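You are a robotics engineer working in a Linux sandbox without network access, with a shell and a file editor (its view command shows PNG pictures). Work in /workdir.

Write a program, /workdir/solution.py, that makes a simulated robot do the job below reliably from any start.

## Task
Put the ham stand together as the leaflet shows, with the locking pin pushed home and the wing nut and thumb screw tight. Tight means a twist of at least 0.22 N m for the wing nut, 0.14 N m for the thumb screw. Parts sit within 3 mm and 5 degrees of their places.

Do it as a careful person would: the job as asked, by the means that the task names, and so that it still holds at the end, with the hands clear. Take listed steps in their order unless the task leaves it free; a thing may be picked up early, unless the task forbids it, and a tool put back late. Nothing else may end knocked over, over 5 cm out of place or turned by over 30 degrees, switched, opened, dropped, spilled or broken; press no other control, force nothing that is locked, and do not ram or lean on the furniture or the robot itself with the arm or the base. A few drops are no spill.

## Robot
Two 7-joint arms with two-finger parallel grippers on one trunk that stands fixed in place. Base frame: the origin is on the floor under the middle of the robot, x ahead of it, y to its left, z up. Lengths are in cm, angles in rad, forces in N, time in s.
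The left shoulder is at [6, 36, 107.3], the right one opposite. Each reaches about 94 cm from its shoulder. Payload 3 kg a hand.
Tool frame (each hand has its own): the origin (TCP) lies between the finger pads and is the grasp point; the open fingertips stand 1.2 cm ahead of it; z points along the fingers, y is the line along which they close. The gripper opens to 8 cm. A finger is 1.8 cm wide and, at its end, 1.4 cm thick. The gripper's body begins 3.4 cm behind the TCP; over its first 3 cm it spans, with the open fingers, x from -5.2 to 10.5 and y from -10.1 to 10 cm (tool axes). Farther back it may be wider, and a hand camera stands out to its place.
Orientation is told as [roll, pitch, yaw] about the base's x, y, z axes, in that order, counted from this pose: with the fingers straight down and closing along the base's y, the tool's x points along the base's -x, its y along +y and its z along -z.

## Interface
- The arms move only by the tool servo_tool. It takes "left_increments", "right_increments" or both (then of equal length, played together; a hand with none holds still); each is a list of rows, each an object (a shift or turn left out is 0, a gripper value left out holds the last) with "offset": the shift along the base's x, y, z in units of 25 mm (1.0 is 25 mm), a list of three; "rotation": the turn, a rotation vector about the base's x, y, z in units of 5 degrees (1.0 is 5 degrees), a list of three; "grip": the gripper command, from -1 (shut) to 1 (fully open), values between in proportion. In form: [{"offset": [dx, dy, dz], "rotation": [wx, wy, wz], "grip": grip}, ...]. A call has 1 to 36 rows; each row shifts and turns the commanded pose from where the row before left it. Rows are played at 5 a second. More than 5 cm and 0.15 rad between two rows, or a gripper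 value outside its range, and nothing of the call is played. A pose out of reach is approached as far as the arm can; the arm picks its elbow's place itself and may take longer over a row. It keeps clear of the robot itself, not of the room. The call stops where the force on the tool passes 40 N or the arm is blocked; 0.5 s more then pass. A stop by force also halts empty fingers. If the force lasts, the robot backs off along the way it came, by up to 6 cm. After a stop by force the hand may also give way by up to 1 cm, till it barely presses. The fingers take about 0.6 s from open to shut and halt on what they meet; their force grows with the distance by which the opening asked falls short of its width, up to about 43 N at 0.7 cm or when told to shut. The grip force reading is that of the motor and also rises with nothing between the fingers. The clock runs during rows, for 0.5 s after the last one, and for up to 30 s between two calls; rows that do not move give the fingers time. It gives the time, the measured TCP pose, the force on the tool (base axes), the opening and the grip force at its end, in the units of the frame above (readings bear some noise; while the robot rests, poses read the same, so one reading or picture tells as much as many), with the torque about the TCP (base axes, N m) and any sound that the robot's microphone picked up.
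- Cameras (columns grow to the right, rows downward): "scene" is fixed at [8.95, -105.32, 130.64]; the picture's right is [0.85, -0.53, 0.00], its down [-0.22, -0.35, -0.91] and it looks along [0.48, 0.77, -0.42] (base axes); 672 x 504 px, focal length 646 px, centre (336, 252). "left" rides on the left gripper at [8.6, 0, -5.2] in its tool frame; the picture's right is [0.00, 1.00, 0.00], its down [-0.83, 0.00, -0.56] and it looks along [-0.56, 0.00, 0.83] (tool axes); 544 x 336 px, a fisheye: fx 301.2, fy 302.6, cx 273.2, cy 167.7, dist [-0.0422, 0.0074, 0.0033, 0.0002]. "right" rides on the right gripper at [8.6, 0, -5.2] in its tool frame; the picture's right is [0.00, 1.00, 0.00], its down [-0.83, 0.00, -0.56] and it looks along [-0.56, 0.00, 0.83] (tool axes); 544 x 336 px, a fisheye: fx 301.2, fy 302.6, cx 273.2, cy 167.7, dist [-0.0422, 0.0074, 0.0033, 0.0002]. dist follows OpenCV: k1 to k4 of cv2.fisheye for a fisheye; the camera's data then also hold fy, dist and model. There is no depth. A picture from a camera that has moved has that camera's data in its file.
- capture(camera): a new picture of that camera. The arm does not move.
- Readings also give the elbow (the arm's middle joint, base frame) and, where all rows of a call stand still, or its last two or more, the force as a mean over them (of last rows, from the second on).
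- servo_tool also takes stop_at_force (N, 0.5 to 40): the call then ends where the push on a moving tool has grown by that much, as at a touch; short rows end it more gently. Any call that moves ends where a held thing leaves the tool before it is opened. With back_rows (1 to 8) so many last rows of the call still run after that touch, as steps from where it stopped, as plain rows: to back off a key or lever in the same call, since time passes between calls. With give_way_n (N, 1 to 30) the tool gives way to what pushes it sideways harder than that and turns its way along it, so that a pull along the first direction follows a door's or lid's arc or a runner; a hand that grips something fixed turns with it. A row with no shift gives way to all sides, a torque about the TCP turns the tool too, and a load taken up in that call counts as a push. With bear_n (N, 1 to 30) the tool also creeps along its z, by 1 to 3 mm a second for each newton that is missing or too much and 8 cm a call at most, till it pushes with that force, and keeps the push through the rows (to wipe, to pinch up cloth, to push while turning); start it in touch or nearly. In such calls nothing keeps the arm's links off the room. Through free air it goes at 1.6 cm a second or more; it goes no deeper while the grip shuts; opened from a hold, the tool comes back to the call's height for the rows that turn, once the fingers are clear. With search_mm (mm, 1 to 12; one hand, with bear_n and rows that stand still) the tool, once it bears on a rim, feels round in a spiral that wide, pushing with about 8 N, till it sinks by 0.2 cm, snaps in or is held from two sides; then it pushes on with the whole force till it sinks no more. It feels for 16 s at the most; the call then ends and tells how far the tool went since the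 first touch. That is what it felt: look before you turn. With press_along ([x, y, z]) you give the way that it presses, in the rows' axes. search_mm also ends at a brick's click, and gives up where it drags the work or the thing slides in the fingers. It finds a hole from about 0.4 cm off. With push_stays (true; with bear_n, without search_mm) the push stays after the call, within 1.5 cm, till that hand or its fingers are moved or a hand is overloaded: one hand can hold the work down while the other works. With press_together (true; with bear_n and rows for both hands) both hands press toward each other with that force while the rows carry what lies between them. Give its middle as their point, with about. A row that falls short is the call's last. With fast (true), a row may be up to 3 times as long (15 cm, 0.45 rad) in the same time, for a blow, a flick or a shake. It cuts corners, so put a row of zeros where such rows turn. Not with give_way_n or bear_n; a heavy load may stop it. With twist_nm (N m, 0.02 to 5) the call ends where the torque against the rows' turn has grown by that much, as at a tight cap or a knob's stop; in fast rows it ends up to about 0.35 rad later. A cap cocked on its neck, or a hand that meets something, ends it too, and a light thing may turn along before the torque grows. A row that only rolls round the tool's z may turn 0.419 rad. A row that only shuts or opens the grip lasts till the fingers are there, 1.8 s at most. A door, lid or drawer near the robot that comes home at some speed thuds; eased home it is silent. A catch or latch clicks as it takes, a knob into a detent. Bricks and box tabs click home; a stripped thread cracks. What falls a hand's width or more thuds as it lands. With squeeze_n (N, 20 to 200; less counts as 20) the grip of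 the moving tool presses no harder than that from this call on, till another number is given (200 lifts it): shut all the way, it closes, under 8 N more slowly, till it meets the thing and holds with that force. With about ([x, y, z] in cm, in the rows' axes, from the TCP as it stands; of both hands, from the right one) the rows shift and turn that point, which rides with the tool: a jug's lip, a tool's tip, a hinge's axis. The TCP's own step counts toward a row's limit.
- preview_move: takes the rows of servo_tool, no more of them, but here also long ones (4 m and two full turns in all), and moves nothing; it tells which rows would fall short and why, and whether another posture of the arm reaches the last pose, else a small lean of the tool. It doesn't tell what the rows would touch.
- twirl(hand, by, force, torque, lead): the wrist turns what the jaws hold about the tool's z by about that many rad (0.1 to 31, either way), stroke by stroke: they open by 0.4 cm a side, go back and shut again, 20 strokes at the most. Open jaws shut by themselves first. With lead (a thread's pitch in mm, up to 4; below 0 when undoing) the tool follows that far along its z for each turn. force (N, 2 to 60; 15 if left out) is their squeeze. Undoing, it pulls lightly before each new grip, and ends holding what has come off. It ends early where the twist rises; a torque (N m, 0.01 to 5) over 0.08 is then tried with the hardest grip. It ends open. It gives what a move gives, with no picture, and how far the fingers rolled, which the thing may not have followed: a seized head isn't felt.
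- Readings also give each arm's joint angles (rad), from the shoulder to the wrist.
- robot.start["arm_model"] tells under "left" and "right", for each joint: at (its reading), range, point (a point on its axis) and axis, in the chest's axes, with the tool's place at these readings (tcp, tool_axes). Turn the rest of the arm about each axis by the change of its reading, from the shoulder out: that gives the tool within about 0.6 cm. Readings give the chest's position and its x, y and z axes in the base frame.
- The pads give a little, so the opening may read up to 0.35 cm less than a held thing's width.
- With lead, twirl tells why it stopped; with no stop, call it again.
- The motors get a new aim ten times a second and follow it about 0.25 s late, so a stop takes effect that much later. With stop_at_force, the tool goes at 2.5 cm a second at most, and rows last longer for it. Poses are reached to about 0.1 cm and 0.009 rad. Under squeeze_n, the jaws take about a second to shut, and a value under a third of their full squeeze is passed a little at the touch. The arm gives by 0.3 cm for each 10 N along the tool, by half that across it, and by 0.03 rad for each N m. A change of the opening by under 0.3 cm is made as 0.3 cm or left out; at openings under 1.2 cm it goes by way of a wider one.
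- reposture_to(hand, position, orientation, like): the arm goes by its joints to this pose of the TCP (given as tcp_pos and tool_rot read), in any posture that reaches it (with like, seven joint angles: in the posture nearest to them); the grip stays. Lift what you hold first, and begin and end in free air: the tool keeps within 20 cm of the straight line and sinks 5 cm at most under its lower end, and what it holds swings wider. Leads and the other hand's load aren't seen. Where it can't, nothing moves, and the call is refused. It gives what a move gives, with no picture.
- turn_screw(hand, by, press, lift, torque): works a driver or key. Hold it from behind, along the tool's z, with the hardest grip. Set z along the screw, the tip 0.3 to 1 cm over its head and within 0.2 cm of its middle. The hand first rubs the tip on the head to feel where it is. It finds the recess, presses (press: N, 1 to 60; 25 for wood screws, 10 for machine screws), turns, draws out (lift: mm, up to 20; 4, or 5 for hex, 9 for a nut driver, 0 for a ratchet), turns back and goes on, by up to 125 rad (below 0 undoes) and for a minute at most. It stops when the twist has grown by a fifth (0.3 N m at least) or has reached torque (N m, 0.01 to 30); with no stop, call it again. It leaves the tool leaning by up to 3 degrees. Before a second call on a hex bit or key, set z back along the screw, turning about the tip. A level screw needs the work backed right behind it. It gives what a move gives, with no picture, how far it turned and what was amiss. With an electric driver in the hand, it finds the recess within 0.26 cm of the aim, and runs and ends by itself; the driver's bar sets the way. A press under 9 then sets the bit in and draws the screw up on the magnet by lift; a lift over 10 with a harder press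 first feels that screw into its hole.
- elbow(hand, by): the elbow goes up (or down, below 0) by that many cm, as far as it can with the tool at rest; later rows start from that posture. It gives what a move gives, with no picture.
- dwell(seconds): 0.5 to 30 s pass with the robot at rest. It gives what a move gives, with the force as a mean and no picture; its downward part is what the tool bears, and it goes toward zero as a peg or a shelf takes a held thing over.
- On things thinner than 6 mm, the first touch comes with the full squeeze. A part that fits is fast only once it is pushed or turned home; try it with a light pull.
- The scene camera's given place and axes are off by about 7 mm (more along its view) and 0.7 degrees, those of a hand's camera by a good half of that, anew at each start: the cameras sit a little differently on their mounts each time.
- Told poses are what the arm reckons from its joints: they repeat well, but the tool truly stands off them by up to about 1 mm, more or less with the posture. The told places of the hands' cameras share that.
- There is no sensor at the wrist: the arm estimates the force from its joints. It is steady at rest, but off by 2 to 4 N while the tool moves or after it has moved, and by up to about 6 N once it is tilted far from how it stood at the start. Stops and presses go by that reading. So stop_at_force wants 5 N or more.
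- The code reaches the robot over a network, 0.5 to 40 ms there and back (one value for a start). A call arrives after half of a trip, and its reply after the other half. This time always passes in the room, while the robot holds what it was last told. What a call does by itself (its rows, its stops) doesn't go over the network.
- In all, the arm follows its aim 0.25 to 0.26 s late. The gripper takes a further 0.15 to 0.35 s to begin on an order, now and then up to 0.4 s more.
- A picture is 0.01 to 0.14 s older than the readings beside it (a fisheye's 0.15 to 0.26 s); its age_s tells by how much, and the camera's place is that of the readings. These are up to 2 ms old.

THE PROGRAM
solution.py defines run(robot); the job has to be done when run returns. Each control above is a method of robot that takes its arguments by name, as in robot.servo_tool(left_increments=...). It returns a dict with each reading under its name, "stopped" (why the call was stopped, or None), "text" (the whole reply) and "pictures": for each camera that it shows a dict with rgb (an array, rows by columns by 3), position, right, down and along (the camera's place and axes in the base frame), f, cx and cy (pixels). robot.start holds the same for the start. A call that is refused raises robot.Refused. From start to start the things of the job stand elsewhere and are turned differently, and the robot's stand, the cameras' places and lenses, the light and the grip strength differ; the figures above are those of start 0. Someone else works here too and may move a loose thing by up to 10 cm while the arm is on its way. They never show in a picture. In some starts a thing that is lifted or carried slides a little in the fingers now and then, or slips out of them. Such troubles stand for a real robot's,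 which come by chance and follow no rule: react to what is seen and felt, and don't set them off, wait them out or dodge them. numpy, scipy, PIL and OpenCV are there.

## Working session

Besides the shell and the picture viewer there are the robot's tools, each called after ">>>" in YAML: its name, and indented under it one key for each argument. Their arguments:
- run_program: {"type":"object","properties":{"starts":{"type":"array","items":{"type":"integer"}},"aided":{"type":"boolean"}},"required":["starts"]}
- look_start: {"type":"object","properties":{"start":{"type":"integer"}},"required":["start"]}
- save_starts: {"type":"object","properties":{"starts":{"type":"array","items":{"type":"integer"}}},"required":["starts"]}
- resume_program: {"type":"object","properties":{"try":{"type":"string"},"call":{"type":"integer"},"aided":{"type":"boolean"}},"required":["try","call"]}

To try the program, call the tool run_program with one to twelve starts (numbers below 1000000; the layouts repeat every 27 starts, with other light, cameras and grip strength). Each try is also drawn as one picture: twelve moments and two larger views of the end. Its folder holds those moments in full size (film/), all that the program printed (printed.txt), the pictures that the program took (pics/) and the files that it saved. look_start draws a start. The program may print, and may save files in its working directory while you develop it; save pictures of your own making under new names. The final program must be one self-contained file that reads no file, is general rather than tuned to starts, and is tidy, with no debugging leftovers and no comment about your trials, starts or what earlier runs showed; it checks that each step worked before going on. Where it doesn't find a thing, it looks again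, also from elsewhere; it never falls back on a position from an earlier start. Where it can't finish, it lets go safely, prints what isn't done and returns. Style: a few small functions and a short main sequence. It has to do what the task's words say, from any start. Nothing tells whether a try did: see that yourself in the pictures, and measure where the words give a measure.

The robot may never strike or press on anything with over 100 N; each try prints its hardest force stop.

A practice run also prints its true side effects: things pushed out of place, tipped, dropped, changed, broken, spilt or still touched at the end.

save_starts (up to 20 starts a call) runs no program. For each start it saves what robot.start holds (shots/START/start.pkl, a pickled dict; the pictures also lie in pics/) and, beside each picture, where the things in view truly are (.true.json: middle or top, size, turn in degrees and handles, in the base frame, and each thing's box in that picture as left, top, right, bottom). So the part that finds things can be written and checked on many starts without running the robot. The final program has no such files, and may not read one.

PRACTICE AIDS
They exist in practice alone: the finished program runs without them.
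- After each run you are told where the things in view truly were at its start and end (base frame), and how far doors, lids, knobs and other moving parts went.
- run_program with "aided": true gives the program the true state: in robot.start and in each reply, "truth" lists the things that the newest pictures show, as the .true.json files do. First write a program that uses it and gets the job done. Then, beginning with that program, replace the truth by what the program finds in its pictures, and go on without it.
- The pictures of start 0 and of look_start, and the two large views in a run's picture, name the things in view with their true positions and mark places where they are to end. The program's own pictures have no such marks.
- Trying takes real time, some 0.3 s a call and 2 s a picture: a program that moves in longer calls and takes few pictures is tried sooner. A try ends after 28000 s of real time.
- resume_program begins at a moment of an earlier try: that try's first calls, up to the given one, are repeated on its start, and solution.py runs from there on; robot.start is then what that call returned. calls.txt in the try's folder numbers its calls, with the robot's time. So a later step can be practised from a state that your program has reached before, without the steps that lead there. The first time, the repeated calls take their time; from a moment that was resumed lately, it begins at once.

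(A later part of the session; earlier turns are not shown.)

```bash
cd /workdir && cat src/f_bench.py
```

```text
# ---------------------------------------------------------------- the bench

TABLE = 80.
DOWN = turn(Y, 180)


def on_top(cm=.3, degrees=3.):
    return spread((cm, cm, .03), (.1, .1, degrees))


def in_place(thing):
    """The spread of something that should have stayed where it was seen."""
    return spread((.1, .1, .04), .4) if thing.name in LEAFLET else on_top(.1, .4)


def in_hand(arm, loose=1.):
    small = loose * (arm.held.shape.radius < 3)
    return spread((.15 * loose, .03, .1 * loose), (.5 + 3 * small, 3 * (loose + small), 1 + small), arm.tool)


class Bench:
    """The two arms and all that is known to stand before them."""

    def __init__(self, robot):
        self.arms = [Arm(robot, side) for side in ('left', 'right')]
        self.things, self.known, self.done, self.missing = {}, {}, [], []
        self.rounds, self.first, self.slides = itertools.count(), None, 0

    def to_do(self):
        return [name for name in LEAFLET if name not in self.done]

    def other(self, arm):
        return self.arms[arm is self.arms[0]]

    def fences(self, part=None):
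        """The table, and the room to keep out of: behind and beside the work, and where a missing part may be."""
        board, base = self.first = self.first or (self.things['board'].pose, self.things['base'].pose)
        back, end = 14.7, carry(inv(board), base[:3, 3])[0] + 23.4 + 8 * abs(board[:3, 1] @ base[:3, 0])
        if part:
            back = max(back, carry(inv(board) @ part.pose, part.shape.corners)[:, 1].max() + 1.5)
        bodies = [box(-80, 120, -45, 80, -30, 0), box(-60, 100, 40, 80, 0, 50), box(-60, -25, -12, 80, 0, 21),
                  prism(0, -60, 100, (back, 0), (back, 3.8), (back + 1.7, 5.4), (80, 5.4), (80, 0)),
                  prism(0, end, 120, (-14, 0), (0, 26.7), (80, 26.7), (80, 0))]
        if self.missing:
            bodies.append(box(-24, 22, -16, 20, 0, 1.4 + max(LEAFLET[name][0].high[2] for name in self.missing)))
        return [Thing('fence', Solid([body]), board) for body in bodies]

    def obstacles(self, arm=None, part=None):
        """All that is in an arm's way, but for the part it works on."""
        things = [thing for thing in (self.known | self.things).values() if thing is not part and not (arm and thing is arm.held)]
        return things + self.fences(part or arm and arm.aim) + ([self.other(arm).body()] if arm else [])

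    def travel(self, arm, to):
        arm.travel(to, self.obstacles(arm))

    def approach(self, arm, to, **options):
        """A straight move to a pose near by, if the arm has room there."""
        if arm.room(arm.chain.solve(to[None], arm.joints, pull=0)[0], self.obstacles(arm), to[None])[0] < -.4:
            raise Trouble('the %s arm has no room' % arm.side)
        arm.move(to, **options)

    def park(self, arm):
        """Takes an arm out of the way, and there brings its elbow back up if it has swung out."""
        rest = shift(36, -52 * arm.chain.mirror, 116) @ DOWN
        if apart(arm.tool, rest)[0] > 2:
            self.travel(arm, rest)
        if arm.swung > .6 and not arm.held:
            with contextlib.suppress(arm.robot.Refused):
                like = arm.chain.solve(rest[None])[0][0]
                arm.note(arm.robot.reposture_to(hand=arm.side, position=list(rest[:3, 3]), orientation=[0, 0, 0], like=list(like)))

    def park_both(self):
        """Parks the arms as far as they find a way, first the one that has come farther across."""
        for arm in 2 * sorted(self.arms, key=lambda arm: -arm.chain.mirror * arm.tool[1, 3]):
            with contextlib.suppress(Trouble, KeyError):
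                self.park(arm)

    def measure(self, loose, views, least=UNSEEN + .02):
        """Fits things to pictures and tells how well each agrees; one that scores too little keeps its pose."""
        others, poses = list(self.things.values()), [thing.pose for thing in loose]
        for thing in loose:
            rough_fit(thing, loose[thing], views, others)
        scores = fit(loose, views, others)
        for thing, score, before in zip(loose, scores, poses):
            thing.pose = thing.pose if score >= least else before
            for part in [self.things[name] for name in self.done if thing.name in ('base', LEAFLET[name][1])]:
                part.pose = thing.pose @ inv(before) @ part.pose
        for arm in self.arms:
            if arm.held in loose:
                arm.hold = inv(arm.tool) @ arm.held.pose
        return scores

    def look(self, arm, point, distance, unlike=(), side=Z):
        """Takes a picture of a point from a free place on one side of it, unlike the places of some earlier pictures."""
        if not self.other(arm).held:
            self.park(self.other(arm))
        turns = [turn(Z, yaw) @ turn(Y, -pitch) @ DOWN for yaw in range(0, 360, 20) for pitch in (-30, -15, 0, 15, 30)]
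        aims = np.array([(0, -.1, 1), (0, -.12, 1.2), (0, -.14, 1.4), (-.5, -.14, 1.4), (.5, -.14, 1.4)]) * distance
        tools = np.array([shift(*point - carry(at @ arm.mount, aim)) @ at for at in turns for aim in aims])
        eyes, things = (tools @ arm.mount)[:, :3, 3], self.obstacles(arm)
        q, costs = arm.chain.solve(tools)
        costs += .3 * abs(q - arm.joints).sum(1) + 3 * (np.linalg.norm(side) - unit(eyes - point) @ side)
        costs += np.tile(np.linalg.norm(aims, axis=1) + abs(aims[:, 0]), len(turns)) * 4 / distance
        for view in unlike:
            costs += 2 * np.exp(-(np.array([apart(view.tool, at)[1] for at in tools]) / 50) ** 2)
            costs += 2 * np.exp(-(np.linalg.norm(eyes - view.camera[:3, 3], axis=1) / (.4 * distance)) ** 2)
        good = np.flatnonzero(np.isfinite(costs))
        room = arm.room(q[good], things, tools[good]) if len(good) else good
        costs[good] += np.where(room > MARGIN, 10 * (2.5 - room).clip(0), np.inf)
        costs[clearance(np.linspace(point + 4 * unit(eyes - point), eyes, 30, axis=1), [*self.things.values(), things[-1]]) < .5] = np.inf
        for k in np.argsort(costs)[:np.isfinite(costs).sum()][:20:5]:
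            with contextlib.suppress(NoWay):
                arm.travel(tools[k], things)
                return View(arm)
        raise NoWay('the %s arm finds no place to look from' % arm.side)

    def check(self, arm, thing, loose):
        """Refits a thing from where an arm stands; if it is too faint from there, from farther off.  The dark screw may stay faint."""
        here, least = arm.tool, UNSEEN - .1 * (thing.shape is SCREW)
        if self.measure({thing: loose}, [View(arm)])[0] < least:
            if self.measure({thing: loose}, self.looks(thing.middle, (16 + thing.shape.radius,) * 2, arm))[0] < least + .02:
                raise Trouble('the %s is not where it was' % thing.name)
            self.travel(arm, here)

    def looks(self, point, distances, arm=None):
        """Pictures of a point from different sides."""
        views = []
        for distance in distances:
            views.append(self.look(arm or self.arms[int(point[1] < 0)], point, distance, views))
        return views


def place_of(bench, part):
    _, receiver, place = LEAFLET[part.name]
    return bench.things[receiver].pose @ place


def like_place(bench, part):
    """The place of a round part on its receiver, turned as the part is."""
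    return LEAFLET[part.name][2] @ turn(Z, heading(inv(place_of(bench, part)) @ part.pose))


def offset(bench, part):
    """How far a part is out of its place along its way in and across it, and by how many degrees it is turned."""
    off, kind = inv(place_of(bench, part)) @ part.pose, part.shape
    if kind.fold == ROUND or kind is NUT:
        off = off @ turn(Z, -heading(off))
    return off[2, 3], np.hypot(*off[:2, 3]), min(apart(off, like)[1] for like in turns(kind.fold))


def seated(bench, part, out=0.):
    """Whether a part is in its place, or no farther than so much from it on its way in."""
    height, aside, angle = offset(bench, part)
    height += (part.shape is DISH) * np.radians(angle) * 4
    return -.45 < height < .25 + out and aside < .25 + out / 10 and angle < 4 + np.degrees(.1 / part.shape.radius) + 4 * out


# ---------------------------------------------------------------- finding things

def grid(centre, reach, step):
    """Spots on the table round a point."""
    spots = np.mgrid[-reach:reach:step, -reach:reach:step, :1].reshape(3, -1).T + (step / 2, step / 2, 0)
    return spots[np.linalg.norm(spots, axis=1) < reach] + (*centre[:2], TABLE)


def resting_spots(bench, centre, reach, step):
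    """Where a part may rest near a point and within reach: on the table, the board or the base, or on the crockery behind them."""
    spots, tops = grid(centre, reach, step), [bench.things['board'], bench.things['base']]
    spots = spots[np.min([np.linalg.norm((spots - arm.chain.points[0])[:, :2], axis=1) for arm in bench.arms], 0) < 94]
    bodies = [(top.pose, body.hull) for top in tops for body in top.shape.bodies]
    outside = np.array([np.maximum(local - hull.max_bound, hull.min_bound - local)[:, :2].max(1)
                        for at, hull in bodies for local in [carry(inv(at), spots)]])
    back = carry(inv(tops[0].pose), spots)[:, 1]
    levels = [(0, (outside.min(0) > -1.5) & (back > -16.5)), (3.7, back > 18)]
    levels += [(hull.max_bound[2], out < (1.5 if hull.min_bound[2] == 0 else .5)) for (_, hull), out in zip(bodies, outside)]
    return np.vstack([spots[where] + height * Z for height, where in levels])


def guesses(bench, thing, poses, spots, step, views):
    """Poses of a thing that the pictures speak for, each after its score; the best comes first."""
    others, found = [other for other in bench.things.values() if other is not thing], []
    for view in views:
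        view.discount(others)
    for thing.pose in search(thing.shape, poses, spots, step, views, 6):
        score, = bench.measure({thing: spread(.7 * step, np.degrees(step / thing.shape.radius))}, views, 0)
        if clearance(carry(thing.pose, thing.shape.corners)[None], others)[0] > -.5:
            found.append((score, thing.pose))
    for view in views:
        view.discount([])
    return sorted(found, key=lambda guess: -guess[0])


def calibrate(bench, views):
    """Fits the cameras' mounts along with all that has been found."""
    loose = {thing: spread(.1, 1) if thing.name in LEAFLET else on_top(.5, 2) for thing in bench.things.values()}
    return fit(loose, views, list(loose), (14, 10, 7, 5, 3, 2, 1.5, 1.5)[4 * (len(loose) > 2):], calibrate=True)


def find_tops(bench, old):
    """Finds the board and the base, first from afar, and tells the pictures that it took."""
    table = Thing('table', Solid([box(48, 150, -100, 100, 0, TABLE + 24)]), np.eye(4))
    aside = 3 * np.sin(2 * next(bench.rounds))
    for arm in bench.arms:
        arm.travel(shift(44, aside - 24 * arm.chain.mirror, TABLE + 40) @ DOWN, [table, bench.other(arm).body(), *old.values()])
    views, found = [View(arm) for arm in bench.arms], {}
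    for name, shape, yaws in (('board', BOARD, range(-135, -44, 3)), ('base', BASE, range(0, 360, 3))):
        top = Thing(name, shape, None)
        best = guesses(bench, top, [turn(Z, yaw) for yaw in yaws], grid((70, 0), 42, 1.2), 1.2, views)
        if not best or best[0][0] < FAINT:
            raise Trouble('the %s is not in sight' % name)
        top.pose = flat(best[0][1], TABLE)
        found[name] = top
    bench.things.update(found)
    for name, (kind, receiver, place) in LEAFLET.items():
        if name in bench.done:
            spin = heading(inv(old[receiver].pose) @ old[name].pose) * (kind is NUT)
            bench.things[name] = Thing(name, kind, bench.things[receiver].pose @ place @ turn(Z, spin))
    for arm, top in zip(bench.arms, found.values()):
        views += bench.looks(top.middle, (27,) * 4, arm)
    if bench.done:
        bench.measure({found['base']: on_top(1, 2)}, views)
    if calibrate(bench, views)[:2].min() < SEEN:
        raise Trouble('the board and the base are not clear in the pictures')
    return views


def confirm(bench, part, poses, views):
    """Whether the pictures show a part in one of some likely poses."""
    for part.pose in poses:
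        if bench.measure({part: spread((.15, .15, .05), 1.5)}, views)[0] > SEEN + .04:
            return True
    return False


def scrutinize(bench, part, at, step):
    """Looks closely where a part may be: the best score, which counts for less among the crockery, its pose and the pictures."""
    kind, part.pose = part.shape, at
    try:
        views = bench.looks(part.middle, (12 + 1.5 * kind.radius,) * 3)
    except Trouble:
        return 0, at, []
    spots = resting_spots(bench, part.middle, max(2.4, 1.1 * kind.radius), step)
    found = [(bench.measure({part: spread(step, np.degrees(step / kind.radius))}, views, 0)[0], part.pose)]
    found += guesses(bench, part, kind.headings(kind.leans, min(20, np.degrees(step / kind.radius))), spots, step, views)
    score, at = max(found, key=lambda guess: guess[0])
    return score - .08 * (carry(inv(bench.first[0]) @ at, kind.middle)[1] > 18), at, views


def locate(bench, part, views, last):
    """Finds a part where it was last, or near there, or else anywhere in some pictures; tells those that it took of it."""
    kind, step = part.shape, min(1.2, part.shape.radius / 4.5)
    tried = [scrutinize(bench, part, at, .8 * step) for at in last]
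    areas = [(close, carry(at, kind.middle), 12, 3) for at, (_, _, close) in zip(last, tried)]
    for pictures, centre, reach, most in areas + [(views, carry(bench.things['board'].pose, (10, 4, 0)), 38 + 20 * len(last), 7)]:
        spots, found = resting_spots(bench, centre, reach, step), []
        for rest in kind.rests:
            if pictures and all(guess[0] < SURE for guess in tried + found):
                found += guesses(bench, part, kind.headings([rest], np.degrees(step / kind.radius)), spots, step, pictures)
        for _, at in sorted(found, key=lambda guess: -guess[0]):
            if len(tried) < most and all(score < SURE and np.linalg.norm(carry(at - other, kind.middle)) > 1.2 for score, other, _ in tried):
                tried.append(scrutinize(bench, part, at, .8 * step))
    score, at, close = max(tried, key=lambda guess: guess[0], default=(0, None, None))
    if score < (SEEN + .02 if kind.radius < 3 else SURE - .02):
        part.pose = next(iter(last), None)
        raise Trouble('the %s is not in sight' % part.name)
    part.pose = at
    return close


def review(bench, views):
    """Looks closely at the newest part of the stand, and strikes off one that is no longer in its place, unless a later one locks it there."""
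    newest = bench.things[bench.done[-1] if bench.done else 'base']
    views = views + bench.looks(newest.middle, (17, 17), bench.arms[1])
    scores = dict(zip(bench.things, calibrate(bench, views)))
    for name in list(bench.done):
        locked = name in ('upright', 'collar', 'washer') and max(bench.done, key=list(LEAFLET).index) != name
        if not locked and (scores[name] < FAINT or not seated(bench, bench.things[name])):
            bench.done.remove(name)
            raise Trouble('the %s is out of its place' % name)


def take_stock(bench, doubted):
    """Finds everything anew; a doubted part is not expected where it was."""
    old, bench.things = bench.known | bench.things, {}
    bench.known, bench.missing = old, sorted(bench.to_do(), key=lambda name: -LEAFLET[name][0].high[2])
    views = find_tops(bench, old)
    board = bench.things['board'].pose
    for name in list(bench.missing):
        part, likely = Thing(name, LEAFLET[name][0], None), [board @ HOLDERS[name]] if name in HOLDERS else []
        if name in old and name != doubted:
            likely += [old[name].pose, board @ inv(old['board'].pose) @ old[name].pose]
        if confirm(bench, part, likely, views[2:]):
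            bench.things[name] = part
            bench.missing.remove(name)
    while bench.missing:
        part = Thing(bench.missing[0], LEAFLET[bench.missing[0]][0], None)
        views += locate(bench, part, views[:10], [old[part.name].pose] if part.name in old else [])
        bench.things[bench.missing.pop(0)] = part
    review(bench, views)
```

```bash
cd /workdir && cat src/g_steps.py
```

```text
# ---------------------------------------------------------------- carrying

def opening(tool, width, things):
    """The opening of the jaws round a width that leaves most room on both sides of the fingers."""
    def tightness(wide):
        rooms = [clearance(carry(tool, hand_points(wide))[None], [thing], far=1.)[0] for thing in things] + [(wide - width) / 2 - .1]
        return np.exp(-np.array(rooms) / .15).sum() - wide / 100

    return min(np.minimum(8, width + np.array([.6, .8, 1.1, 1.5, 2])), key=tightness)


def level(part):
    """Of the like poses of a lying round part, takes the one whose line of closing is level."""
    axis = part.pose[:3, 2]
    if part.shape.fold == ROUND and abs(axis[2]) < .95:
        across = unit(np.cross(Z, axis))
        part.pose = pose(part.pose[:3, 3], np.c_[np.cross(across, axis), across, axis])


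def seize(bench, arm, part, grasp):
    """Shuts the jaws on a part, after a look at it from close by."""
    arm.aim = part
    arm.shunned.append(part.pose @ grasp.tool)
    things = bench.obstacles(arm)
    arm.grip(opening(part.pose @ grasp.tool, grasp.width, things))
    arm.travel(part.pose @ grasp.tool @ shift(z=-grasp.back), things)
    bench.check(arm, part, on_top(.25, np.degrees(.25 / part.shape.radius)))
    tool = part.pose @ grasp.tool
    bench.approach(arm, tool @ shift(z=-grasp.back))
    arm.move(tool @ shift(z=-2), step=.7)
    arm.move(tool, step=.5, stop_at_force=10)
    if apart(arm.tool, tool)[0] > .5:
        raise Trouble('the hand met something on its way to the ' + part.name)
    arm.settle(tool)
    arm.move(tool @ shift(z=grasp.sink))
    arm.grip(0, squeeze_n=200)
    if abs(arm.width + .08 - grasp.width) > .4:
        raise Trouble('the jaws missed the ' + part.name)


def take(bench, leg, part):
    """Takes hold of a part by the grasp of a leg."""
    arm, grasp = leg.arm, leg.grasp
    bench.park(bench.other(arm))
    if arm.swung > 1:
        bench.park(arm)
    part.pose = visit(arm, part.shape, leg.source, [grasp], bench.obstacles(arm, part))[1][0]
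    seize(bench, arm, part, grasp)
    arm.held, arm.hold, arm.leg = part, inv(arm.tool) @ part.pose, leg._replace(source=Stop(part.pose, LIFT), grasp=righted(grasp))
    arm.hold[1, 3] -= (arm.hold @ grasp.tool)[1, 3]
    arm.hold = turn(X, grasp.skew) @ arm.hold


def refit_held(bench, arm, views):
    """Refits the held part; it has slid in the jaws only if it then agrees clearly better with the pictures."""
    shown = sum(view.outline(arm.held, bench.things.values())[3].sum() for view in views)
    best, = bench.measure({arm.held: in_hand(arm, .3)}, views)
    for loose in (1.2, 4):
        least = max(SEEN, best + .05 + 8 / (shown + 1))
        score, = bench.measure({arm.held: in_hand(arm, loose)}, views, least)
        best = score if score >= least else best


def pick(bench, leg, part):
    take(bench, leg, part)
    leg.arm.move(shift(*leg.source.way) @ leg.arm.tool, step=.7)
    refit_held(bench, leg.arm, [View(leg.arm)])


def withdraw(bench, arm, part):
    """Opens the jaws and draws the hand back from a part."""
    arm.held = None
    arm.grip(opening(arm.tool, arm.width + .1, bench.obstacles(arm)))
    points = carry(inv(arm.tool) @ part.pose, part.shape.skin)
    arm.move(arm.tool @ shift(z=min(-3.5, points[abs(points[:, 0]) < 2.2, 2].min(initial=0) - 2.5)), step=1)


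def align(bench, arm, receiver, place, way):
    """Moves the held part to a way before a place on a receiver, by the look of both; tells that place.

    If the way is level, the other hand's camera looks on from the side, where it has room.
    """
    part, watchers = arm.held, [arm]
    if abs(unit(way)[2]) < .5:
        with contextlib.suppress(NoWay):
            watchers.append(bench.look(bench.other(arm), part.pose[:3, 3], 18, side=8 * receiver.pose[:3, 0] + 4 * unit(way)).arm)
    for least in (FAINT, 0):
        views = [View(watcher) for watcher in watchers]
        refit_held(bench, arm, views)
        steep = max(.1, -views[0].camera[2, 2])
        if bench.measure({receiver: steep * in_place(receiver)}, views)[0] < least:
            raise Trouble('the %s is not where it was' % receiver.name)
        bench.approach(arm, shift(*way) @ receiver.pose @ place @ inv(arm.hold), step=.5)
    return receiver.pose @ place


def hover(bench, arm, stop, receiver, over):
    """Brings the held part so far over a stop and tells where it is to go."""
    place = inv(receiver.pose) @ visit(arm, arm.held.shape, stop, [arm.leg.grasp], bench.obstacles(arm))[1][0]
    bench.travel(arm, shift(*stop.way) @ receiver.pose @ place @ inv(arm.hold))
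    return align(bench, arm, receiver, place, unit(stop.way) * (over + .3))


def lower(arm, goal, over):
    """Lowers the held part to a pose, feeling round if it lands on a rim; once it is well in, it may fall the rest of the way."""
    def height():
        return (arm.held.pose - goal)[2, 3]

    arm.settle(shift(z=over + .2) @ goal @ inv(arm.hold))
    if arm.move(shift(z=-.1) @ goal @ inv(arm.hold), step=.2, stop_at_force=6):
        arm.bear(-Z, 5)
        if height() > max(.15, over - .5):
            arm.bear(-Z, 6, rows=2, search_mm=3)
        if height() > .3:
            arm.move(shift(z=-.1 - height()) @ arm.tool, step=.2, stop_at_force=8)
    if height() > max(.45, .6 * over):
        arm.move(shift(z=over + 1 - height()) @ arm.tool, step=.4)
        raise Trouble('the %s does not go down' % arm.held.name)
    arm.held.pose = goal


def put_down(bench, arm, stop):
    """Leaves the held part at a stop on the board, the base or the table, and sees how it has come to rest."""
    part = arm.held
    top = min((bench.things[name] for name in ('board', 'base')), key=lambda top: clearance(stop.pose[None, None, :3, 3], [top], far=50.))
    if part.name in HOLDERS and apart(stop.pose, top.pose @ HOLDERS[part.name])[0] < .5:
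        lower(arm, hover(bench, arm, stop, top, part.shape.stroke), part.shape.stroke)
    else:
        goal = hover(bench, arm, stop, top, .6)
        arm.move(shift(z=-.1) @ goal @ inv(arm.hold), step=.2, stop_at_force=6)
        part.pose = goal
    withdraw(bench, arm, part)
    if bench.measure({part: spread((.2, .2, .1), np.degrees(.2 / part.shape.radius))}, [View(arm)])[0] < SEEN + .04:
        locate(bench, part, [], [part.pose])


def stops_for(bench, part):
    """Where a part can wait."""
    board, base = bench.things['board'], bench.things['base']
    tops = [(board, [(x, y, 1.4) for x in (-14, -7, 0, 7, 14) for y in (-11, -4, 3)]),
            (base, [(x, y, 2.8) for x in (-18, -8, 0, 8) for y in (-5.6, 5.6)] + [(0, 0, 2.32), (8, 0, 2.8)])]
    return waysides(part.shape, tops, bench.obstacles(None, part))


def move_aside(bench, part, suits):
    """Takes a loose part to a stop far from the base where it suits; tells whether there is one."""
    level(part)
    for stop in sorted(stops_for(bench, part), key=lambda stop: -apart(stop.pose, bench.things['base'].pose)[0]):
        leg = plan(bench.arms, part.shape, Stop(part.pose, LIFT), stop, [], bench.obstacles(None, part), bench.arms)
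        if leg.cost < 15 and suits(Thing(part.name, part.shape, stop.pose)):
            pick(bench, leg, part)
            put_down(bench, leg.arm, stop)
            return True
    return False


def make_room(bench, part, target, leg_for):
    """Moves a loose part away that keeps the hands from a part or from its target."""
    points = np.vstack([carry(at, part.shape.skin) for at in (part.pose, target.pose)])[None]
    loose = [bench.things[name] for name in bench.to_do() if name != part.name]
    for other in sorted(loose, key=lambda other: clearance(points, [other], far=30.))[:3]:
        rest = [thing for thing in bench.obstacles(None, part) if thing is not other]
        if leg_for(rest).arm and move_aside(bench, other, lambda ghost: clearance(points, [ghost], far=9.)[0] > 8 and leg_for(rest + [ghost]).arm):
            return
    raise Trouble('there is no way to grasp the %s and carry it to its place' % part.name)


def fetch(bench, part, target, hands):
    """Gets a part into one of the hands by a grasp that suits its target, with stops on the way if need be; tells the arm."""
    def leg_for(things):
        return plan(bench.arms, part.shape, Stop(part.pose, LIFT), target, stops_for(bench, part), things, hands)

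    for _ in range(5):
        level(part)
        leg = leg_for(bench.obstacles(None, part))
        if not leg.arm:
            make_room(bench, part, target, leg_for)
            continue
        pick(bench, leg, part)
        if leg.target is target:
            return leg.arm
        put_down(bench, leg.arm, leg.target)
    raise Trouble('the %s gets no nearer to its place' % part.name)
```

```bash
cd /workdir && cat src/h_job.py
```

```text
# ---------------------------------------------------------------- the steps

PITCH, THREAD = .125, .8                            # how far the threads lead in a turn, and the screw's in all
BINDING, NUT_TWIST, SCREW_TWIST = .36, .42, .3      # N m
ASTRIDE, WRING = 5.4, 32                            # the opening round the wing nut, and the degrees of a last stroke
# Degrees by which the jaws lag behind the nut's wings, their width then and a cost: behind the wings, on their tips, on the hub.
PURCHASES = [(55, 1.5, 0), (42, 1.5, 0), (23, 3.7, 1), (16, 3.8, 2), (8, 3.9, 12), (80, 1.5, 25), (105, 1.5, 30)]
KEY = shift(-13.5, 0, 6.75)
FAR, NEAR = 76.5, -9.
STUD = [Grasp(shift(-.6, 0, 21.35 + abs(tilt) / 110) @ turn(Z, yaw) @ turn(Y, tilt) @ DOWN, .62, 3.5, abs(tilt) / 10)
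        for yaw in range(0, 360, 30) for tilt in (-15, 0, 15)]
LEANS = [turn(Z, yaw) @ turn(Y, tilt) @ turn(Z, roll) @ DOWN for yaw in range(45, 121, 15) for tilt in (30, 45, 60) for roll in (0, 180)]
PROPS = np.array([shift(-13.5, 3.2 - carry(lean, box(-.9, .9, -1.4, 1.4, 0, 1.25))[:, 1].min(), 6) @ lean for lean in LEANS])


def inspect(bench, arm, part, out=0., pushed=.08):
    """Checks by eye that a part is seated on its receiver, which may have been pushed so far; in doubt, from more sides."""
    views, receiver, nut = [View(arm)], bench.things[LEAFLET[part.name][1]], part.shape is NUT
    loose = spread((.12, .12, .2), (1, 1, 6)) if nut else spread(.15, np.degrees(.1 / part.shape.radius))
    while True:
        if nut:
            part.pose = max([(bench.measure({part: loose}, views)[0], part.pose) for part.pose in part.pose @ turns(24)[:12]], key=first_of)[1]
        score, _ = bench.measure({part: loose, receiver: on_top(pushed, 4 * pushed)}, views)
        if score > (SURE + .04 - .04 * len(views) if nut else SEEN) and seated(bench, part, out):
            return
        if len(views) == 3:
            raise Trouble('the %s is not in its place' % part.name)
        views.append(bench.look(arm, part.middle, 14 + part.shape.radius, views))


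def target_of(bench, part):
    """The stop at which a part is let go: its place, but the washer falls the last bit down its stud."""
    kind, goal = part.shape, place_of(bench, part)
    return Stop(goal @ shift(z=.35 * (kind is WASHER)), goal[:3, 2] * (kind.stroke + 1.2), 0, 2 * ROUND if kind is NUT else None)


def offer(bench, part, hands=None):
    """Brings a part before its place; tells the arm and the place."""
    target = target_of(bench, part)
    arm = fetch(bench, part, target, hands or bench.arms)
    return arm, hover(bench, arm, target, bench.things[LEAFLET[part.name][1]], part.shape.stroke)


def stand_in(bench, part):
    """Stands a part in or on the part that takes it."""
    if not seated(bench, part):
        arm, goal = offer(bench, part)
        lower(arm, goal, part.shape.stroke)
        part.pose = goal @ shift(z=(inv(goal) @ place_of(bench, part))[2, 3])
        withdraw(bench, arm, part)
        inspect(bench, arm, part)


def base_path(bench):
    """Poses by which the base slides to the table's near edge if it stands far off, or with its socket by the leaflet."""
    base = bench.things['base'].pose
    board = flat(bench.first[0], base[2, 3])
    backward = base[:3, 0] @ board[:3, 0] < 0
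    goal = board @ shift(38.4 if backward else 40, NEAR) @ turn(Z, 180 * backward)
    far, step = np.linalg.norm((base @ KEY)[:2, 3] - bench.arms[1].chain.points[0, :2]) > FAR, gap(base, goal)
    if 'upright' in bench.done or bench.slides > 1 or not (far or backward) or apart(base @ KEY, goal @ KEY)[0] < 1.3:
        return []
    return [nudge(base, k * step) for k in np.linspace(0, 1, int(np.linalg.norm(step * (1, 1, 0, 0, 0, 20)) / .7) + 2)]


def slide_base(bench, path):
    """Slides the base along a path with the right fingers as a key in its socket; the left camera sees how it follows."""
    base, (watcher, arm) = bench.things['base'], bench.arms
    swept = [Thing('base', BASE, at) for at in path[1:]]
    for part in [bench.things[name] for name in bench.to_do()]:
        if clearance(carry(part.pose, part.shape.skin)[None], swept)[0] < .5 and clearance(carry(part.pose, part.shape.skin)[None], [base])[0] > .3:
            move_aside(bench, part, lambda ghost: clearance(carry(ghost.pose, ghost.shape.skin)[None], swept)[0] > 2)
    hold = key = min((KEY @ turn(Z, yaw) @ DOWN for yaw in (90, -90)), key=lambda key: arm.chain.solve(path @ key)[1].max())
    bench.park(arm)
    bench.travel(watcher, bench.first[0] @ shift(-2, -14, 34) @ DOWN)
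    arm.grip(2)
    bench.travel(arm, shift(z=4) @ base.pose @ key)
    bench.check(arm, base, on_top())
    arm.move(shift(z=2) @ base.pose @ key, step=.5)
    try:
        if arm.move(base.pose @ key, step=.3, stop_at_force=8):
            raise Trouble('the fingers do not go into the socket')
        for piece in np.array_split(np.array(path[1:] + path[-1:] * 8), len(path) // 8 + 2):
            stopped = arm.follow(between([arm.tool, *piece @ hold], .7))
            views, found = [View(watcher)], []
            for lag in range(-20, 21, 8):
                base.pose = flat(arm.tool @ inv(KEY @ turn(Z, lag) @ inv(KEY) @ key), base.pose[2, 3])
                found.append((bench.measure({base: on_top(.7, 3)}, views)[0], base.pose))
            score, base.pose = max(found, key=lambda guess: guess[0])
            if stopped or score < SEEN:
                raise Trouble('the base does not slide')
            hold = flat(inv(base.pose) @ arm.tool @ DOWN, KEY[2, 3]) @ DOWN
        arm.move(base.pose @ key, step=.3)
        bench.slides += 1
    finally:
        arm.move(shift(z=4) @ arm.tool, step=.7)


def cornered(bench, part):
    """Whether a small part lies so close before the board that the jaws can hardly take it, and the board can still give way."""
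    board = bench.things['board'].pose
    x, y, _ = carry(inv(board), part.middle)
    if part.shape.radius > 3 or abs(x) > 21 or y > -12.5 or (inv(bench.first[0]) @ board)[1, 3] > 1:
        return False
    level(part)
    return all(visit(arm, part.shape, Stop(part.pose, LIFT), part.shape.grasps, bench.obstacles(None, part))[0].min() > 7 for arm in bench.arms)


def shove_board(bench):
    """Pushes the board back a little with both open fingers on its front edge."""
    board = bench.things['board'].pose
    tools = np.array([board @ shift(x, -14, 1.65) @ turn(Z, yaw) @ DOWN for x in range(-4, 4) for yaw in (90, -90)])
    costs = [tool_costs(arm, tools, 8 - SLACK, LIFT, bench.obstacles()) + abs(carry(inv(board), tools[:, :3, 3])[:, 0] + 1) for arm in bench.arms]
    side, best = np.unravel_index(np.argmin(costs), np.shape(costs))
    arm, tool = bench.arms[side], tools[best]
    bench.park(bench.other(arm))
    arm.grip(8)
    bench.travel(arm, shift(*LIFT) @ tool)
    if not arm.move(tool, step=.5, stop_at_force=8):
        arm.move(shift(*2.8 * board[:3, 1]) @ tool, step=.1, stop_at_force=20)
    arm.move(shift(*LIFT - .3 * board[:3, 1]) @ arm.tool, step=.7)


def push_home(bench, arm, pin):
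    """Pushes the held pin along its hole, ever harder; where it meets the rim, it tries again a little aside."""
    base, place = bench.things['base'], like_place(bench, pin)
    for most, aside in itertools.product((19, 24), (Z / 4, X / 4, -X / 4, -Z / 4, 0 * Z)):
        for force in (10, 15, 19, 24, 28):
            left = [np.inf, offset(bench, pin)[0]]
            while -.6 < left[-1] < left[-2] - .25 and (force <= most or left[-1] < 4.2):
                arm.bear(-place_of(bench, pin)[:3, 2], force, rows=6)
                left.append(offset(bench, pin)[0])
            if left[-1] < (.4 if len(left) > 3 else .05):
                return
        if offset(bench, pin)[0] < 4.2:
            return
        arm.settle(base.pose @ shift(*aside) @ place @ shift(z=PIN.stroke + .6) @ inv(arm.hold))
    arm.move(base.pose @ place @ shift(z=PIN.stroke + 1.5) @ inv(arm.hold), step=.3)
    raise Trouble('the pin does not go in')


def brace(bench, arm, keep_out):
    """Holds the stand against the pin's push: down by the upright's stud, or else with shut fingers behind the socket.

    Tells whether the hand presses down.
    """
    upright, things = bench.things['upright'], bench.obstacles(arm) + [keep_out]
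    costs, _ = visit(arm, UPRIGHT, Stop(upright.pose, LIFT), STUD, things)
    if costs.min() < 30:
        seize(bench, arm, upright, STUD[costs.argmin()])
        arm.bear(-Z, 20, rows=10, push_stays=True)
        return True
    tools = bench.things['base'].pose @ PROPS
    costs = tool_costs(arm, shift(*.3 * upright.pose[:3, 1]) @ tools, -SLACK, LIFT / 2, things)
    if np.isinf(costs.min()):
        raise Trouble('the %s hand has no room to hold the stand' % arm.side)
    arm.grip(0)
    bench.travel(arm, tools[costs.argmin()] @ shift(z=-BACK))
    arm.move(tools[costs.argmin()], step=.3, stop_at_force=7)
    return False


def lock(bench, pin):
    """Pushes the pin home with the hand on the socket's side while the other one holds the stand down."""
    if seated(bench, pin):
        return
    arm, helper = bench.arms[::1 if bench.things['base'].pose[1, 0] < 0 else -1]
    if seated(bench, pin, PIN.stroke - 1):
        level(pin)
        leg = plan([arm], PIN, Stop(pin.pose, Z / 10), Stop(place_of(bench, pin), Z / 10), [], bench.obstacles(None, pin), [arm])
        if not leg.arm:
            raise Trouble('there is no way to grasp the pin')
        take(bench, leg, pin)
    else:
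        _, goal = offer(bench, pin, [arm])
        arm.move(goal @ shift(z=PIN.stroke - .3) @ inv(arm.hold), step=.2, stop_at_force=6)
    pressing = brace(bench, helper, arm.body(bench.things['base'].pose @ like_place(bench, pin) @ inv(arm.hold)))
    push_home(bench, arm, pin)
    withdraw(bench, arm, pin)
    if pressing:
        helper.bear(-Z, 2, rows=4)
    withdraw(bench, helper, bench.things['upright'])
    inspect(bench, helper, pin, pushed=.25)


def turning_room(bench, part, reach, leans, counts):
    """The arm that can best turn a part from above, its tool's pose on the seat as a stroke begins, and the stroke in degrees."""
    options = []
    for arm, lean in itertools.product(bench.arms, leans):
        tools = np.array([shift(z=reach) @ turn(Z, -yaw) @ turn(Y, lean) @ DOWN for yaw in range(0, 360, 10)])
        costs = tool_costs(arm, place_of(bench, part) @ tools, part.shape.grasps[0].width + .7, Z * part.shape.stroke, bench.obstacles(None, part))
        for first, count in itertools.product(range(len(tools)), counts):
            options.append((np.roll(costs, -first)[:count + 1].max() + 25 / count + abs(lean) / 4, arm, tools[first], 10 * count))
    cost, *best = min(options, key=lambda option: option[0])
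    if np.isinf(cost):
        raise Trouble('no hand has room to turn the ' + part.name)
    return best


def straddle(bench, arm, part, first, width):
    """Brings the open jaws round a part that stands on its thread."""
    def tool():
        return place_of(bench, part) @ shift(z=max(0, offset(bench, part)[0])) @ first

    receiver = bench.things[LEAFLET[part.name][1]]
    bench.park(bench.other(arm))
    arm.grip(width)
    bench.travel(arm, tool() @ shift(z=-3))
    bench.check(arm, receiver, in_place(receiver))
    bench.approach(arm, tool(), step=.7)
    return tool


def wring(arm, torque):
    """Shuts the jaws and turns on in small steps; tells whether the twist has got up to a torque."""
    idle, twists = arm.twist(4), [0]
    arm.grip(0, squeeze_n=200)
    while arm.width > 1 and len(twists) * 4 <= WRING and min(twists[-2:]) < torque and not arm.roll(4):
        twists.append(arm.twist(2) - idle)
    return min(twists[-2:]) >= torque


def run_down(bench, nut):
    """Turns the wing nut down its stud, stroke by stroke, till it binds or should have."""
    arm, first, arc = turning_room(bench, nut, 1.7, (0, 10, -10), (6, 8, 10))
    tool, left, stopped = straddle(bench, arm, nut, first, ASTRIDE), offset(bench, nut)[0], ''
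    while left > -.2 and (not stopped or 'left the tool' in stopped):
        stopped = arm.roll(arc, [jaws(0)], squeeze_n=34, twist_nm=BINDING)
        turned = heading(tool() @ inv(arm.tool))
        left -= PITCH * max(turned, 20) / 360
        nut.pose = place_of(bench, nut) @ shift(z=max(left, 0))
        arm.roll(-turned, [jaws(ASTRIDE)], [row_for(nudge(arm.tool, np.r_[0 * Z, np.radians(turned) * Z]), tool())])
    withdraw(bench, arm, nut)
    inspect(bench, arm, nut, NUT.stroke - .2)


def tighten(bench, nut):
    """Takes the wing nut where the jaws have the best purchase on it, leaning away from the collar if need be, and wrings it."""
    place, things = place_of(bench, nut), bench.obstacles(None, nut)
    spin, options = heading(inv(place) @ nut.pose), []
    for arm, (lag, width, cost) in itertools.product(bench.arms, PURCHASES):
        tools = np.array([shift(z=1) @ turn(Z, spin + side + lag) @ turn(Y, lean) @ turn(X, cant) @ DOWN @ shift(z=-.7)
                          for side in (90, -90) for lean in range(-30, 31, 10) for cant in (-12, 0, 12)])
        costs = np.max([tool_costs(arm, place @ turn(Z, -yaw) @ tools, wide - SLACK, Z / 10, things)
                        for yaw, wide in ((0, ASTRIDE), (0, width), (WRING, width), (WRING, ASTRIDE))], 0)
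        options += zip(costs + cost + 6 * np.arccos(-tools[:, 2, 2].clip(-1, 1)), itertools.repeat(arm), tools)
    cost, arm, first = min(options, key=lambda option: option[0])
    if np.isinf(cost):
        raise Trouble('no hand has room to tighten the wing nut')
    straddle(bench, arm, nut, first, ASTRIDE)
    tight = wring(arm, NUT_TWIST)
    arm.grip(ASTRIDE)
    withdraw(bench, arm, nut)
    inspect(bench, arm, nut, .15 if tight else NUT.stroke - .2)
    return tight


def spin_on(bench, nut):
    """Sets the wing nut on the stud and turns it down till it is tight."""
    if not seated(bench, nut, NUT.stroke - .2):
        arm, goal = offer(bench, nut)
        arm.settle(goal @ shift(z=NUT.stroke + .2) @ inv(arm.hold))
        arm.bear(-Z, 5, rows=10)
        withdraw(bench, arm, nut)
        inspect(bench, arm, nut, NUT.stroke - .2)
    for _ in range(5):
        run_down(bench, nut)
        if seated(bench, nut, .15) and (tighten(bench, nut) or tighten(bench, nut)):
            return
    raise Trouble('the wing nut does not get tight')


def drive_in(bench, screw):
    """Stands the thumb screw in the collar's boss and turns it down till it is tight."""
    def twirl():
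        stopped = arm.note(arm.robot.twirl(hand=arm.side, by=31, force=20, torque=SCREW_TWIST, lead=10 * PITCH))['stopped']
        arm.roll(min(0, arm.wrist_room()[1] - WRING - 10))
        return stopped

    if not seated(bench, screw, THREAD + .3):
        arm, goal = offer(bench, screw)
        lower(arm, goal @ shift(z=THREAD), SCREW.stroke - THREAD)
        withdraw(bench, arm, screw)
        inspect(bench, arm, screw, THREAD + .3)
    arm, first, _ = turning_room(bench, screw, 3.6, (0,), (20,))
    straddle(bench, arm, screw, first @ turn(Z, 100), 4.2)
    if not any(twirl() and wring(arm, SCREW_TWIST) for _ in range(8)):
        raise Trouble('the thumb screw does not get tight')
    screw.pose = place_of(bench, screw)
    withdraw(bench, arm, screw)
    inspect(bench, arm, screw)


STEPS = {PIN: lock, NUT: spin_on, SCREW: drive_in}


# ---------------------------------------------------------------- the job

ATTEMPTS = 7


def shed(bench, arm):
    """Puts what a hand holds back where it was, or else down at a free stop, or else just down."""
    part, grasp = arm.held, arm.leg.grasp._replace(tool=inv(arm.hold))
    arm.leg = arm.leg._replace(grasp=grasp)
    stops = (stop for stop in [arm.leg.source] + stops_for(bench, part)
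             if visit(arm, part.shape, stop, [grasp], bench.obstacles(arm))[0][0] < np.inf)
    for stop in itertools.islice(stops, 3):
        with contextlib.suppress(Trouble):
            put_down(bench, arm, stop)
        if not arm.held:
            return
    with contextlib.suppress(NoWay):
        bench.travel(arm, shift(*LIFT) @ arm.leg.source.pose @ inv(arm.hold))
    arm.move(shift(z=TABLE - carry(part.pose, part.shape.corners)[:, 2].min()) @ arm.tool, step=.3, stop_at_force=6)


def let_go(bench):
    """After trouble: frees the hands and draws them back."""
    for arm in sorted(bench.arms, key=lambda arm: bool(arm.held)):
        with contextlib.suppress(Trouble, arm.robot.Refused):
            if arm.held and not seated(bench, arm.held, max(0, arm.held.shape.stroke - 1)):
                shed(bench, arm)
        arm.held = None
        if arm.tool[2, 3] < TABLE + 34:
            arm.grip(opening(arm.tool, arm.width, bench.known.values()))
            arm.move(arm.tool @ shift(z=-3.5), step=.7, stop_at_force=15)
    bench.park_both()


def install(bench, name):
    STEPS.get(LEAFLET[name][0], stand_in)(bench, bench.things[name])
    bench.done.append(name)
    for arm in bench.arms:
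        arm.shunned.clear()


def work(bench, doubted):
    """Looks at everything and does what is left; tells whether nothing was."""
    take_stock(bench, doubted)
    left, path = bench.to_do(), base_path(bench)
    if path:
        return slide_base(bench, path)
    for name in left:
        if cornered(bench, bench.things[name]):
            return shove_board(bench)
        install(bench, name)
    return not left


def run(robot):
    bench, rounds, doubted = Bench(robot), collections.Counter(), None
    while rounds[len(bench.done)] < ATTEMPTS:
        rounds[len(bench.done)] += 1
        try:
            if work(bench, doubted):
                break
            doubted = None
        except (Trouble, robot.Refused) as trouble:
            print('Trouble:', trouble)
            doubted = next(iter(bench.to_do()), None)
            let_go(bench)
    bench.park_both()
    print('Not done: ' + ', '.join(bench.to_do()) if bench.to_do() else 'The ham stand is together.')
```

```bash
cd /workdir && cat sub.py dv.py t15.py smoke.py | head -190; cat th.py | head -30
```

```text
def sub(p,*pairs):
    s=open('/workdir/src/'+p).read()
    for a,b in pairs:
        assert s.count(a)==1,(p,a[:60],s.count(a)); s=s.replace(a,b)
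    open('/workdir/src/'+p,'w').write(s)
"dev only: runs core.run with a trace file, snapshots and a picture log"
from harness import *
import harness,builtins
TR=open('trace.txt','w',buffering=1); T0=time.time()
def tr(*a):
    r=CUR.get('robot'); builtins.print('%4d %4.0f %4.0f'%(r.n,r.last.get('clock',0),time.time()-T0) if r else '',*a,file=TR)
harness.print=tr
def both(*a): tr(*a); builtins.print(CUR['robot'].n,*a)
core.print=both
def wrap(o,name,pre=None,post=None):
    f=getattr(o,name)
    def g(*a,**k):
        x=pre(*a,**k) if pre else None
        r=f(*a,**k)
        if post: post(r,x,*a,**k)
        return r
    setattr(o,name,g)
def terr(t):
    c=[np.array(x['centre']) for x in CUR['robot'].last.get('truth') or [] if NAMES.get(x['name']) and NAMES[x['name']] in t.name]
    return str(min((t.middle-x for x in c),key=np.linalg.norm).round(1)) if c else ''
def fmt(g): return '%s %s'%(g[:3].round(2),np.degrees(g[3:]).round(1))
def postm(r,x,bench,loose,views,*a):
    if sys._getframe(2).f_code.co_name not in('guesses','confirm') and not(sys._getframe(2).f_code.co_name in('inspect','slide_base') and (any(t.shape is NUT for t in loose) or len(loose)==1) and r[0]<.42):
        for t,sc,b in zip(loose,r,x): tr('    fit@%s v%d %s %.2f d%s e%s'%(sys._getframe(2).f_code.co_name,len(LOG)-1,t.name,sc,fmt(gap(b@shift(*t.shape.middle),t.pose@shift(*t.shape.middle))),terr(t)))
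wrap(Bench,'measure',lambda b,loose,*a,**k:[t.pose for t in loose],postm)
wrap(Bench,'__init__',lambda b,r:CUR.update(bench=b))
def prepick(bench,leg,part): tr('  pick',part.name,leg.arm.side,'cost %.1f w%.2f'%(leg.cost,leg.grasp.width),'at',leg.grasp.tool[:3,3].round(2),'z',leg.grasp.tool[:3,2].round(2),'to',leg.target.pose[:3,3].round())
wrap(core,'pick',prepick,lambda r,x,b,leg,p:tr('   held',leg.arm.width,'tilt %.0f'%np.degrees(np.arccos(-leg.arm.tool[2,2].clip(-1,1)))))
wrap(core,'lower',None,lambda r,x,arm,goal,over:tr('   lowered',fmt(gap(goal,arm.held.pose))))
def postbear(r,x,arm,*a,**k): tr('   bear',arm.side,a[1],k.get('search_mm',''),fmt(gap(x,arm.tool)),[r[s+'_contact_force'] for s in('left','right') if s+'_contact_force' in r and (s==arm.side or CUR.get('tag')=='pin')],np.round(offset(CUR['bench'],arm.held),2) if arm.held else '')
wrap(Arm,'bear',lambda arm,*a,**k:arm.tool,postbear)
wrap(Arm,'twist',None,lambda r,x,arm,n:n>1 and tr('   twist',n,round(r,2),arm.width,tyaw(CUR['tag'][:4])))
def tyaw(w): return [(t['yaw'],t['centre'][2]) for t in CUR['robot'].last.get('truth') or [] if w in t['name']]
wrap(Arm,'roll',lambda arm,*a,**k:arm.tool,lambda r,x,arm,deg,*a,**k:deg>0 and tr('   stroke %.0f of %d w%.2f'%(apart(x,arm.tool)[1],deg,arm.width),CUR['robot'].last[arm.side+'_contact_force'],CUR['robot'].last[arm.side+'_wrist_torque'][2],tyaw('wing')))
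wrap(core,'wring',lambda arm,t:tr('   wring',arm.side,'tilt %.0f heading %.0f'%(np.degrees(np.arccos(-arm.tool[2,2].clip(-1,1))),heading(arm.tool)+90),tyaw(CUR['tag'][:4])),lambda r,x,arm,t:tr('   wrung',r,tyaw(CUR['tag'][:4])))
wrap(Arm,'grip',None,lambda r,x,arm,w,**k:w==0 and tr('   shut',arm.side,arm.width,CUR['robot'].last[arm.side+'_finger_force'],CUR['robot'].last[arm.side+'_contact_force']))
wrap(core,'inspect',None,lambda r,x,b,arm,p,*a,**k:tr('   inspected',np.round(offset(b,p),2)))
wrap(core,'take_stock',lambda *a:tr('stock',a[1:]),lambda r,x,b,*a:snap(CUR['robot'],b,'stock'))
wrap(core,'scrutinize',None,lambda r,x,b,p,*a:tr('   close',p.name,round(r[0],2),r[1][:3,3].round(1)))
wrap(core,'calibrate',None,lambda r,x,b,v:tr('   cal',r.round(2),' '.join(t.name[:3]+terr(t) for t in b.things.values())))
wrap(core,'let_go',lambda b:(tr('   at',' '.join('%s:%d'%(f.name,f.lineno) for f in traceback.extract_tb(sys.exc_info()[2]) if f.name!='g')),snap(CUR['robot'],b,'trouble')))
def preinstall(b,name): CUR.update(tag=name); tr('INSTALL',name)
def postinstall(r,x,b,name): snap(CUR['robot'],b,name)
wrap(core,'install',preinstall,postinstall)
def restore(robot,run,n):
    "the stock of an earlier try of the same start"
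    b=unsnap(robot,run,n); robot.n=0; CUR['bench']=b; b.known=dict(b.things)
    for a in b.arms: a.note(robot.start)
    return b
def go(f):
    def run(robot):
        CUR['robot']=robot=Robot(robot); CUR['tag']='none'
        try: f(robot)
        except Exception: both(traceback.format_exc()[-900:])
        finally: pickle.dump(LOG,open('log.pkl','wb')); both('clock %.0f real %.0f'%(robot.last.get('clock',0),time.time()-T0))
    return run
"offline: the whole job on the kinematic stand-in.  t15.py all|fir,sec LAYOUTS ; env FAR, NOISE"
from fake import *
import contextlib,warnings; warnings.simplefilter('ignore')
core.rough_fit=lambda*a:0
core.FAR=float(os.environ.get('FAR',core.FAR)); NOISE=int(os.environ.get('NOISE',1))
def wrap(name,pre=None,post=None):
    f=getattr(core,name)
    def g(*a,**k):
        if pre: pre(*a,**k)
        r=f(*a,**k)
        return post and post(r,*a,**k) or r
    setattr(core,name,g)
def say(t): CUR['txt']+=t
tilt=lambda arm:np.degrees(np.arccos(-arm.tool[2,2].clip(-1,1)))
wrap('seize',lambda bench,arm,part,grasp:setattr(arm.robot,'want',grasp.width))
wrap('pick',lambda bench,leg,part:say(leg.arm.side[0]+('[%s]'%part.name[:3] if part.name!=CUR['name'] else '')),lambda r,bench,leg,part:say('%.0f%s'%(tilt(leg.arm),'(%.0f)'%leg.cost if leg.cost>7 else '')))
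wrap('slide_base',lambda *a:say(' SLIDE'))
wrap('brace',None,lambda r,b,arm,k:say('H%.0f%s'%(tilt(arm),'p'*(arm.width<.1))))
wrap('turning_room',None,lambda r,*a:say('T%s%d'%(r[0].side[0],r[2])))
Fake.twirl=lambda s,**k:dict(s.s,stopped='twist',text='twist')
def _ins(r,b,arm,p,*a,**k):
    if p.shape is NUT and CUR['strokes']: p.pose=place_of(b,p)@turn(Z,CUR['spin'])
wrap('inspect',None,_ins)
wrap('wring',lambda arm,t:say('W%s%.0f'%(arm.side[0],tilt(arm))))
def bear(arm,way,n,**k):
    if arm.held and arm.held.shape is NUT: arm.move(shift(z=-.7)@arm.tool)
    if arm.held and arm.held.shape is PIN: arm.move(shift(*way*offset(CUR['bench'],arm.held)[0])@arm.tool)
Arm.bear=bear
Arm.twist=lambda arm,n:1. if n==2 else 0
_roll=Arm.roll
def roll(arm,deg,*a,**k):
    _roll(arm,min(deg,10) if CUR["strokes"]>2 else deg,*a,**k); b=CUR['bench']; p=b.things[CUR['name']]; CUR['strokes']+=deg>0
    if CUR['strokes']>2 and deg>10: return 'torque'
Arm.roll=roll
for s in map(int,sys.argv[2:]):
    robot=Fake(s); bench=Bench(robot); t0=time.time(); CUR.update(txt='',s=s,bench=bench); seed(bench,s); bench.fences()
    rng=np.random.default_rng(s+100*NOISE)
    if NOISE:
        for t in bench.things.values(): t.nudge(rng.normal(size=6)*((.05,.05,.03,.005,.005,.01) if t.name in LEAFLET else (.05,.05,.02,0,0,.002)))
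    for n in ['base']+list(LEAFLET):
        CUR.update(name=n,strokes=0,spin=float(os.environ.get('SPIN',rng.uniform(0,180))))
        for attempt in range(2):
          try:
            if n=='base': base_path(bench) and core.slide_base(bench,base_path(bench))
            elif n[:3] in sys.argv[1] or sys.argv[1]=='all': 
                say(' '+n[:3]+':')
                if cornered(bench,bench.things[n]):
                    say('SHOVE'); shove_board(bench); B=bench.things['board']
                    for t in [B]+[bench.things[m] for m in bench.to_do() if bench.things[m].middle[2]>82]: t.pose=shift(2.2)@t.pose
                install(bench,n)
            break
          except Trouble as e:
            say('FAIL(%s@%s)'%(str(e)[:40],'/'.join(f.name for f in traceback.extract_tb(sys.exc_info()[2])[2:] if f.name not in 'g')))
            open('/tmp/fail_%d_%s.pkl'%(s,n[:3]),'wb').write(dumps((bench,robot.s))); let_go(bench)
            if 'no way to grasp' in str(e): break
        if n!='base' and n not in bench.done: bench.things[n].pose=place_of(bench,bench.things[n]); bench.done.append(n)
    for a in bench.arms: bench.park(a)
    print(s,'%.0fs'%(time.time()-t0),CUR['txt'],flush=True); LOG.clear()
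"offline smoke test of solution.py through the dv wrapper: smoke.py START"
import sys,os; sys.path.insert(0,'/workdir')
s=int(sys.argv[1]); os.makedirs('/tmp/w_start%d'%s,exist_ok=True); os.chdir('/tmp/w_start%d'%s)
from fake import *
import warnings; warnings.simplefilter('ignore')
core.rough_fit=lambda*a:0
_s=core.seize
def seize(b,arm,p,g): arm.robot.r.want=g.width; _s(b,arm,p,g)
core.seize=seize
_f=Fake.servo_tool
def servo(s,**k):
    if k.get('bear_n') and 'bench' in CUR:
        for a in CUR['bench'].arms:
            if a.held and a.side+'_increments' in k and a.held.name in('pin','wing nut','thumb screw'):
                d=offset(CUR['bench'],a.held)[0]-dict(p=0,w=.9,t=.8)[a.held.name[0]]
                for _ in range(4): _f(s,**{a.side+'_increments':[dict(offset=list(np.array(k['press_along'])*d/10))]})
    return _f(s,**k)
Fake.servo_tool=servo
import dv
Arm.twist=lambda a,n:float(n==2)
core.take_stock=lambda b,*a:b.things or (seed(b,s%27),b.fences())
exec(open('/workdir/solution.py').read()); run(Fake(s%27))
"th.py RUN word...: where things truly were whenever that changed"
from harness import *
L=getlog(sys.argv[1])
for w in sys.argv[2:]:
    last={}; k=0
    for i,l in enumerate(L):
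        for t in l['truth']:
            if w in t['name'] and t['name'] in NAMES and not(l['held'] and w in l['held']):
                c=np.r_[t['centre'],t['yaw']]
                if (t['name'] not in last or abs(c-last[t['name']])[:3].max()>.15) and k<14: print(t['name'],'v%d n%d'%(i,l['n']),l['tag'],c); last[t['name']]=c; k+=1
```

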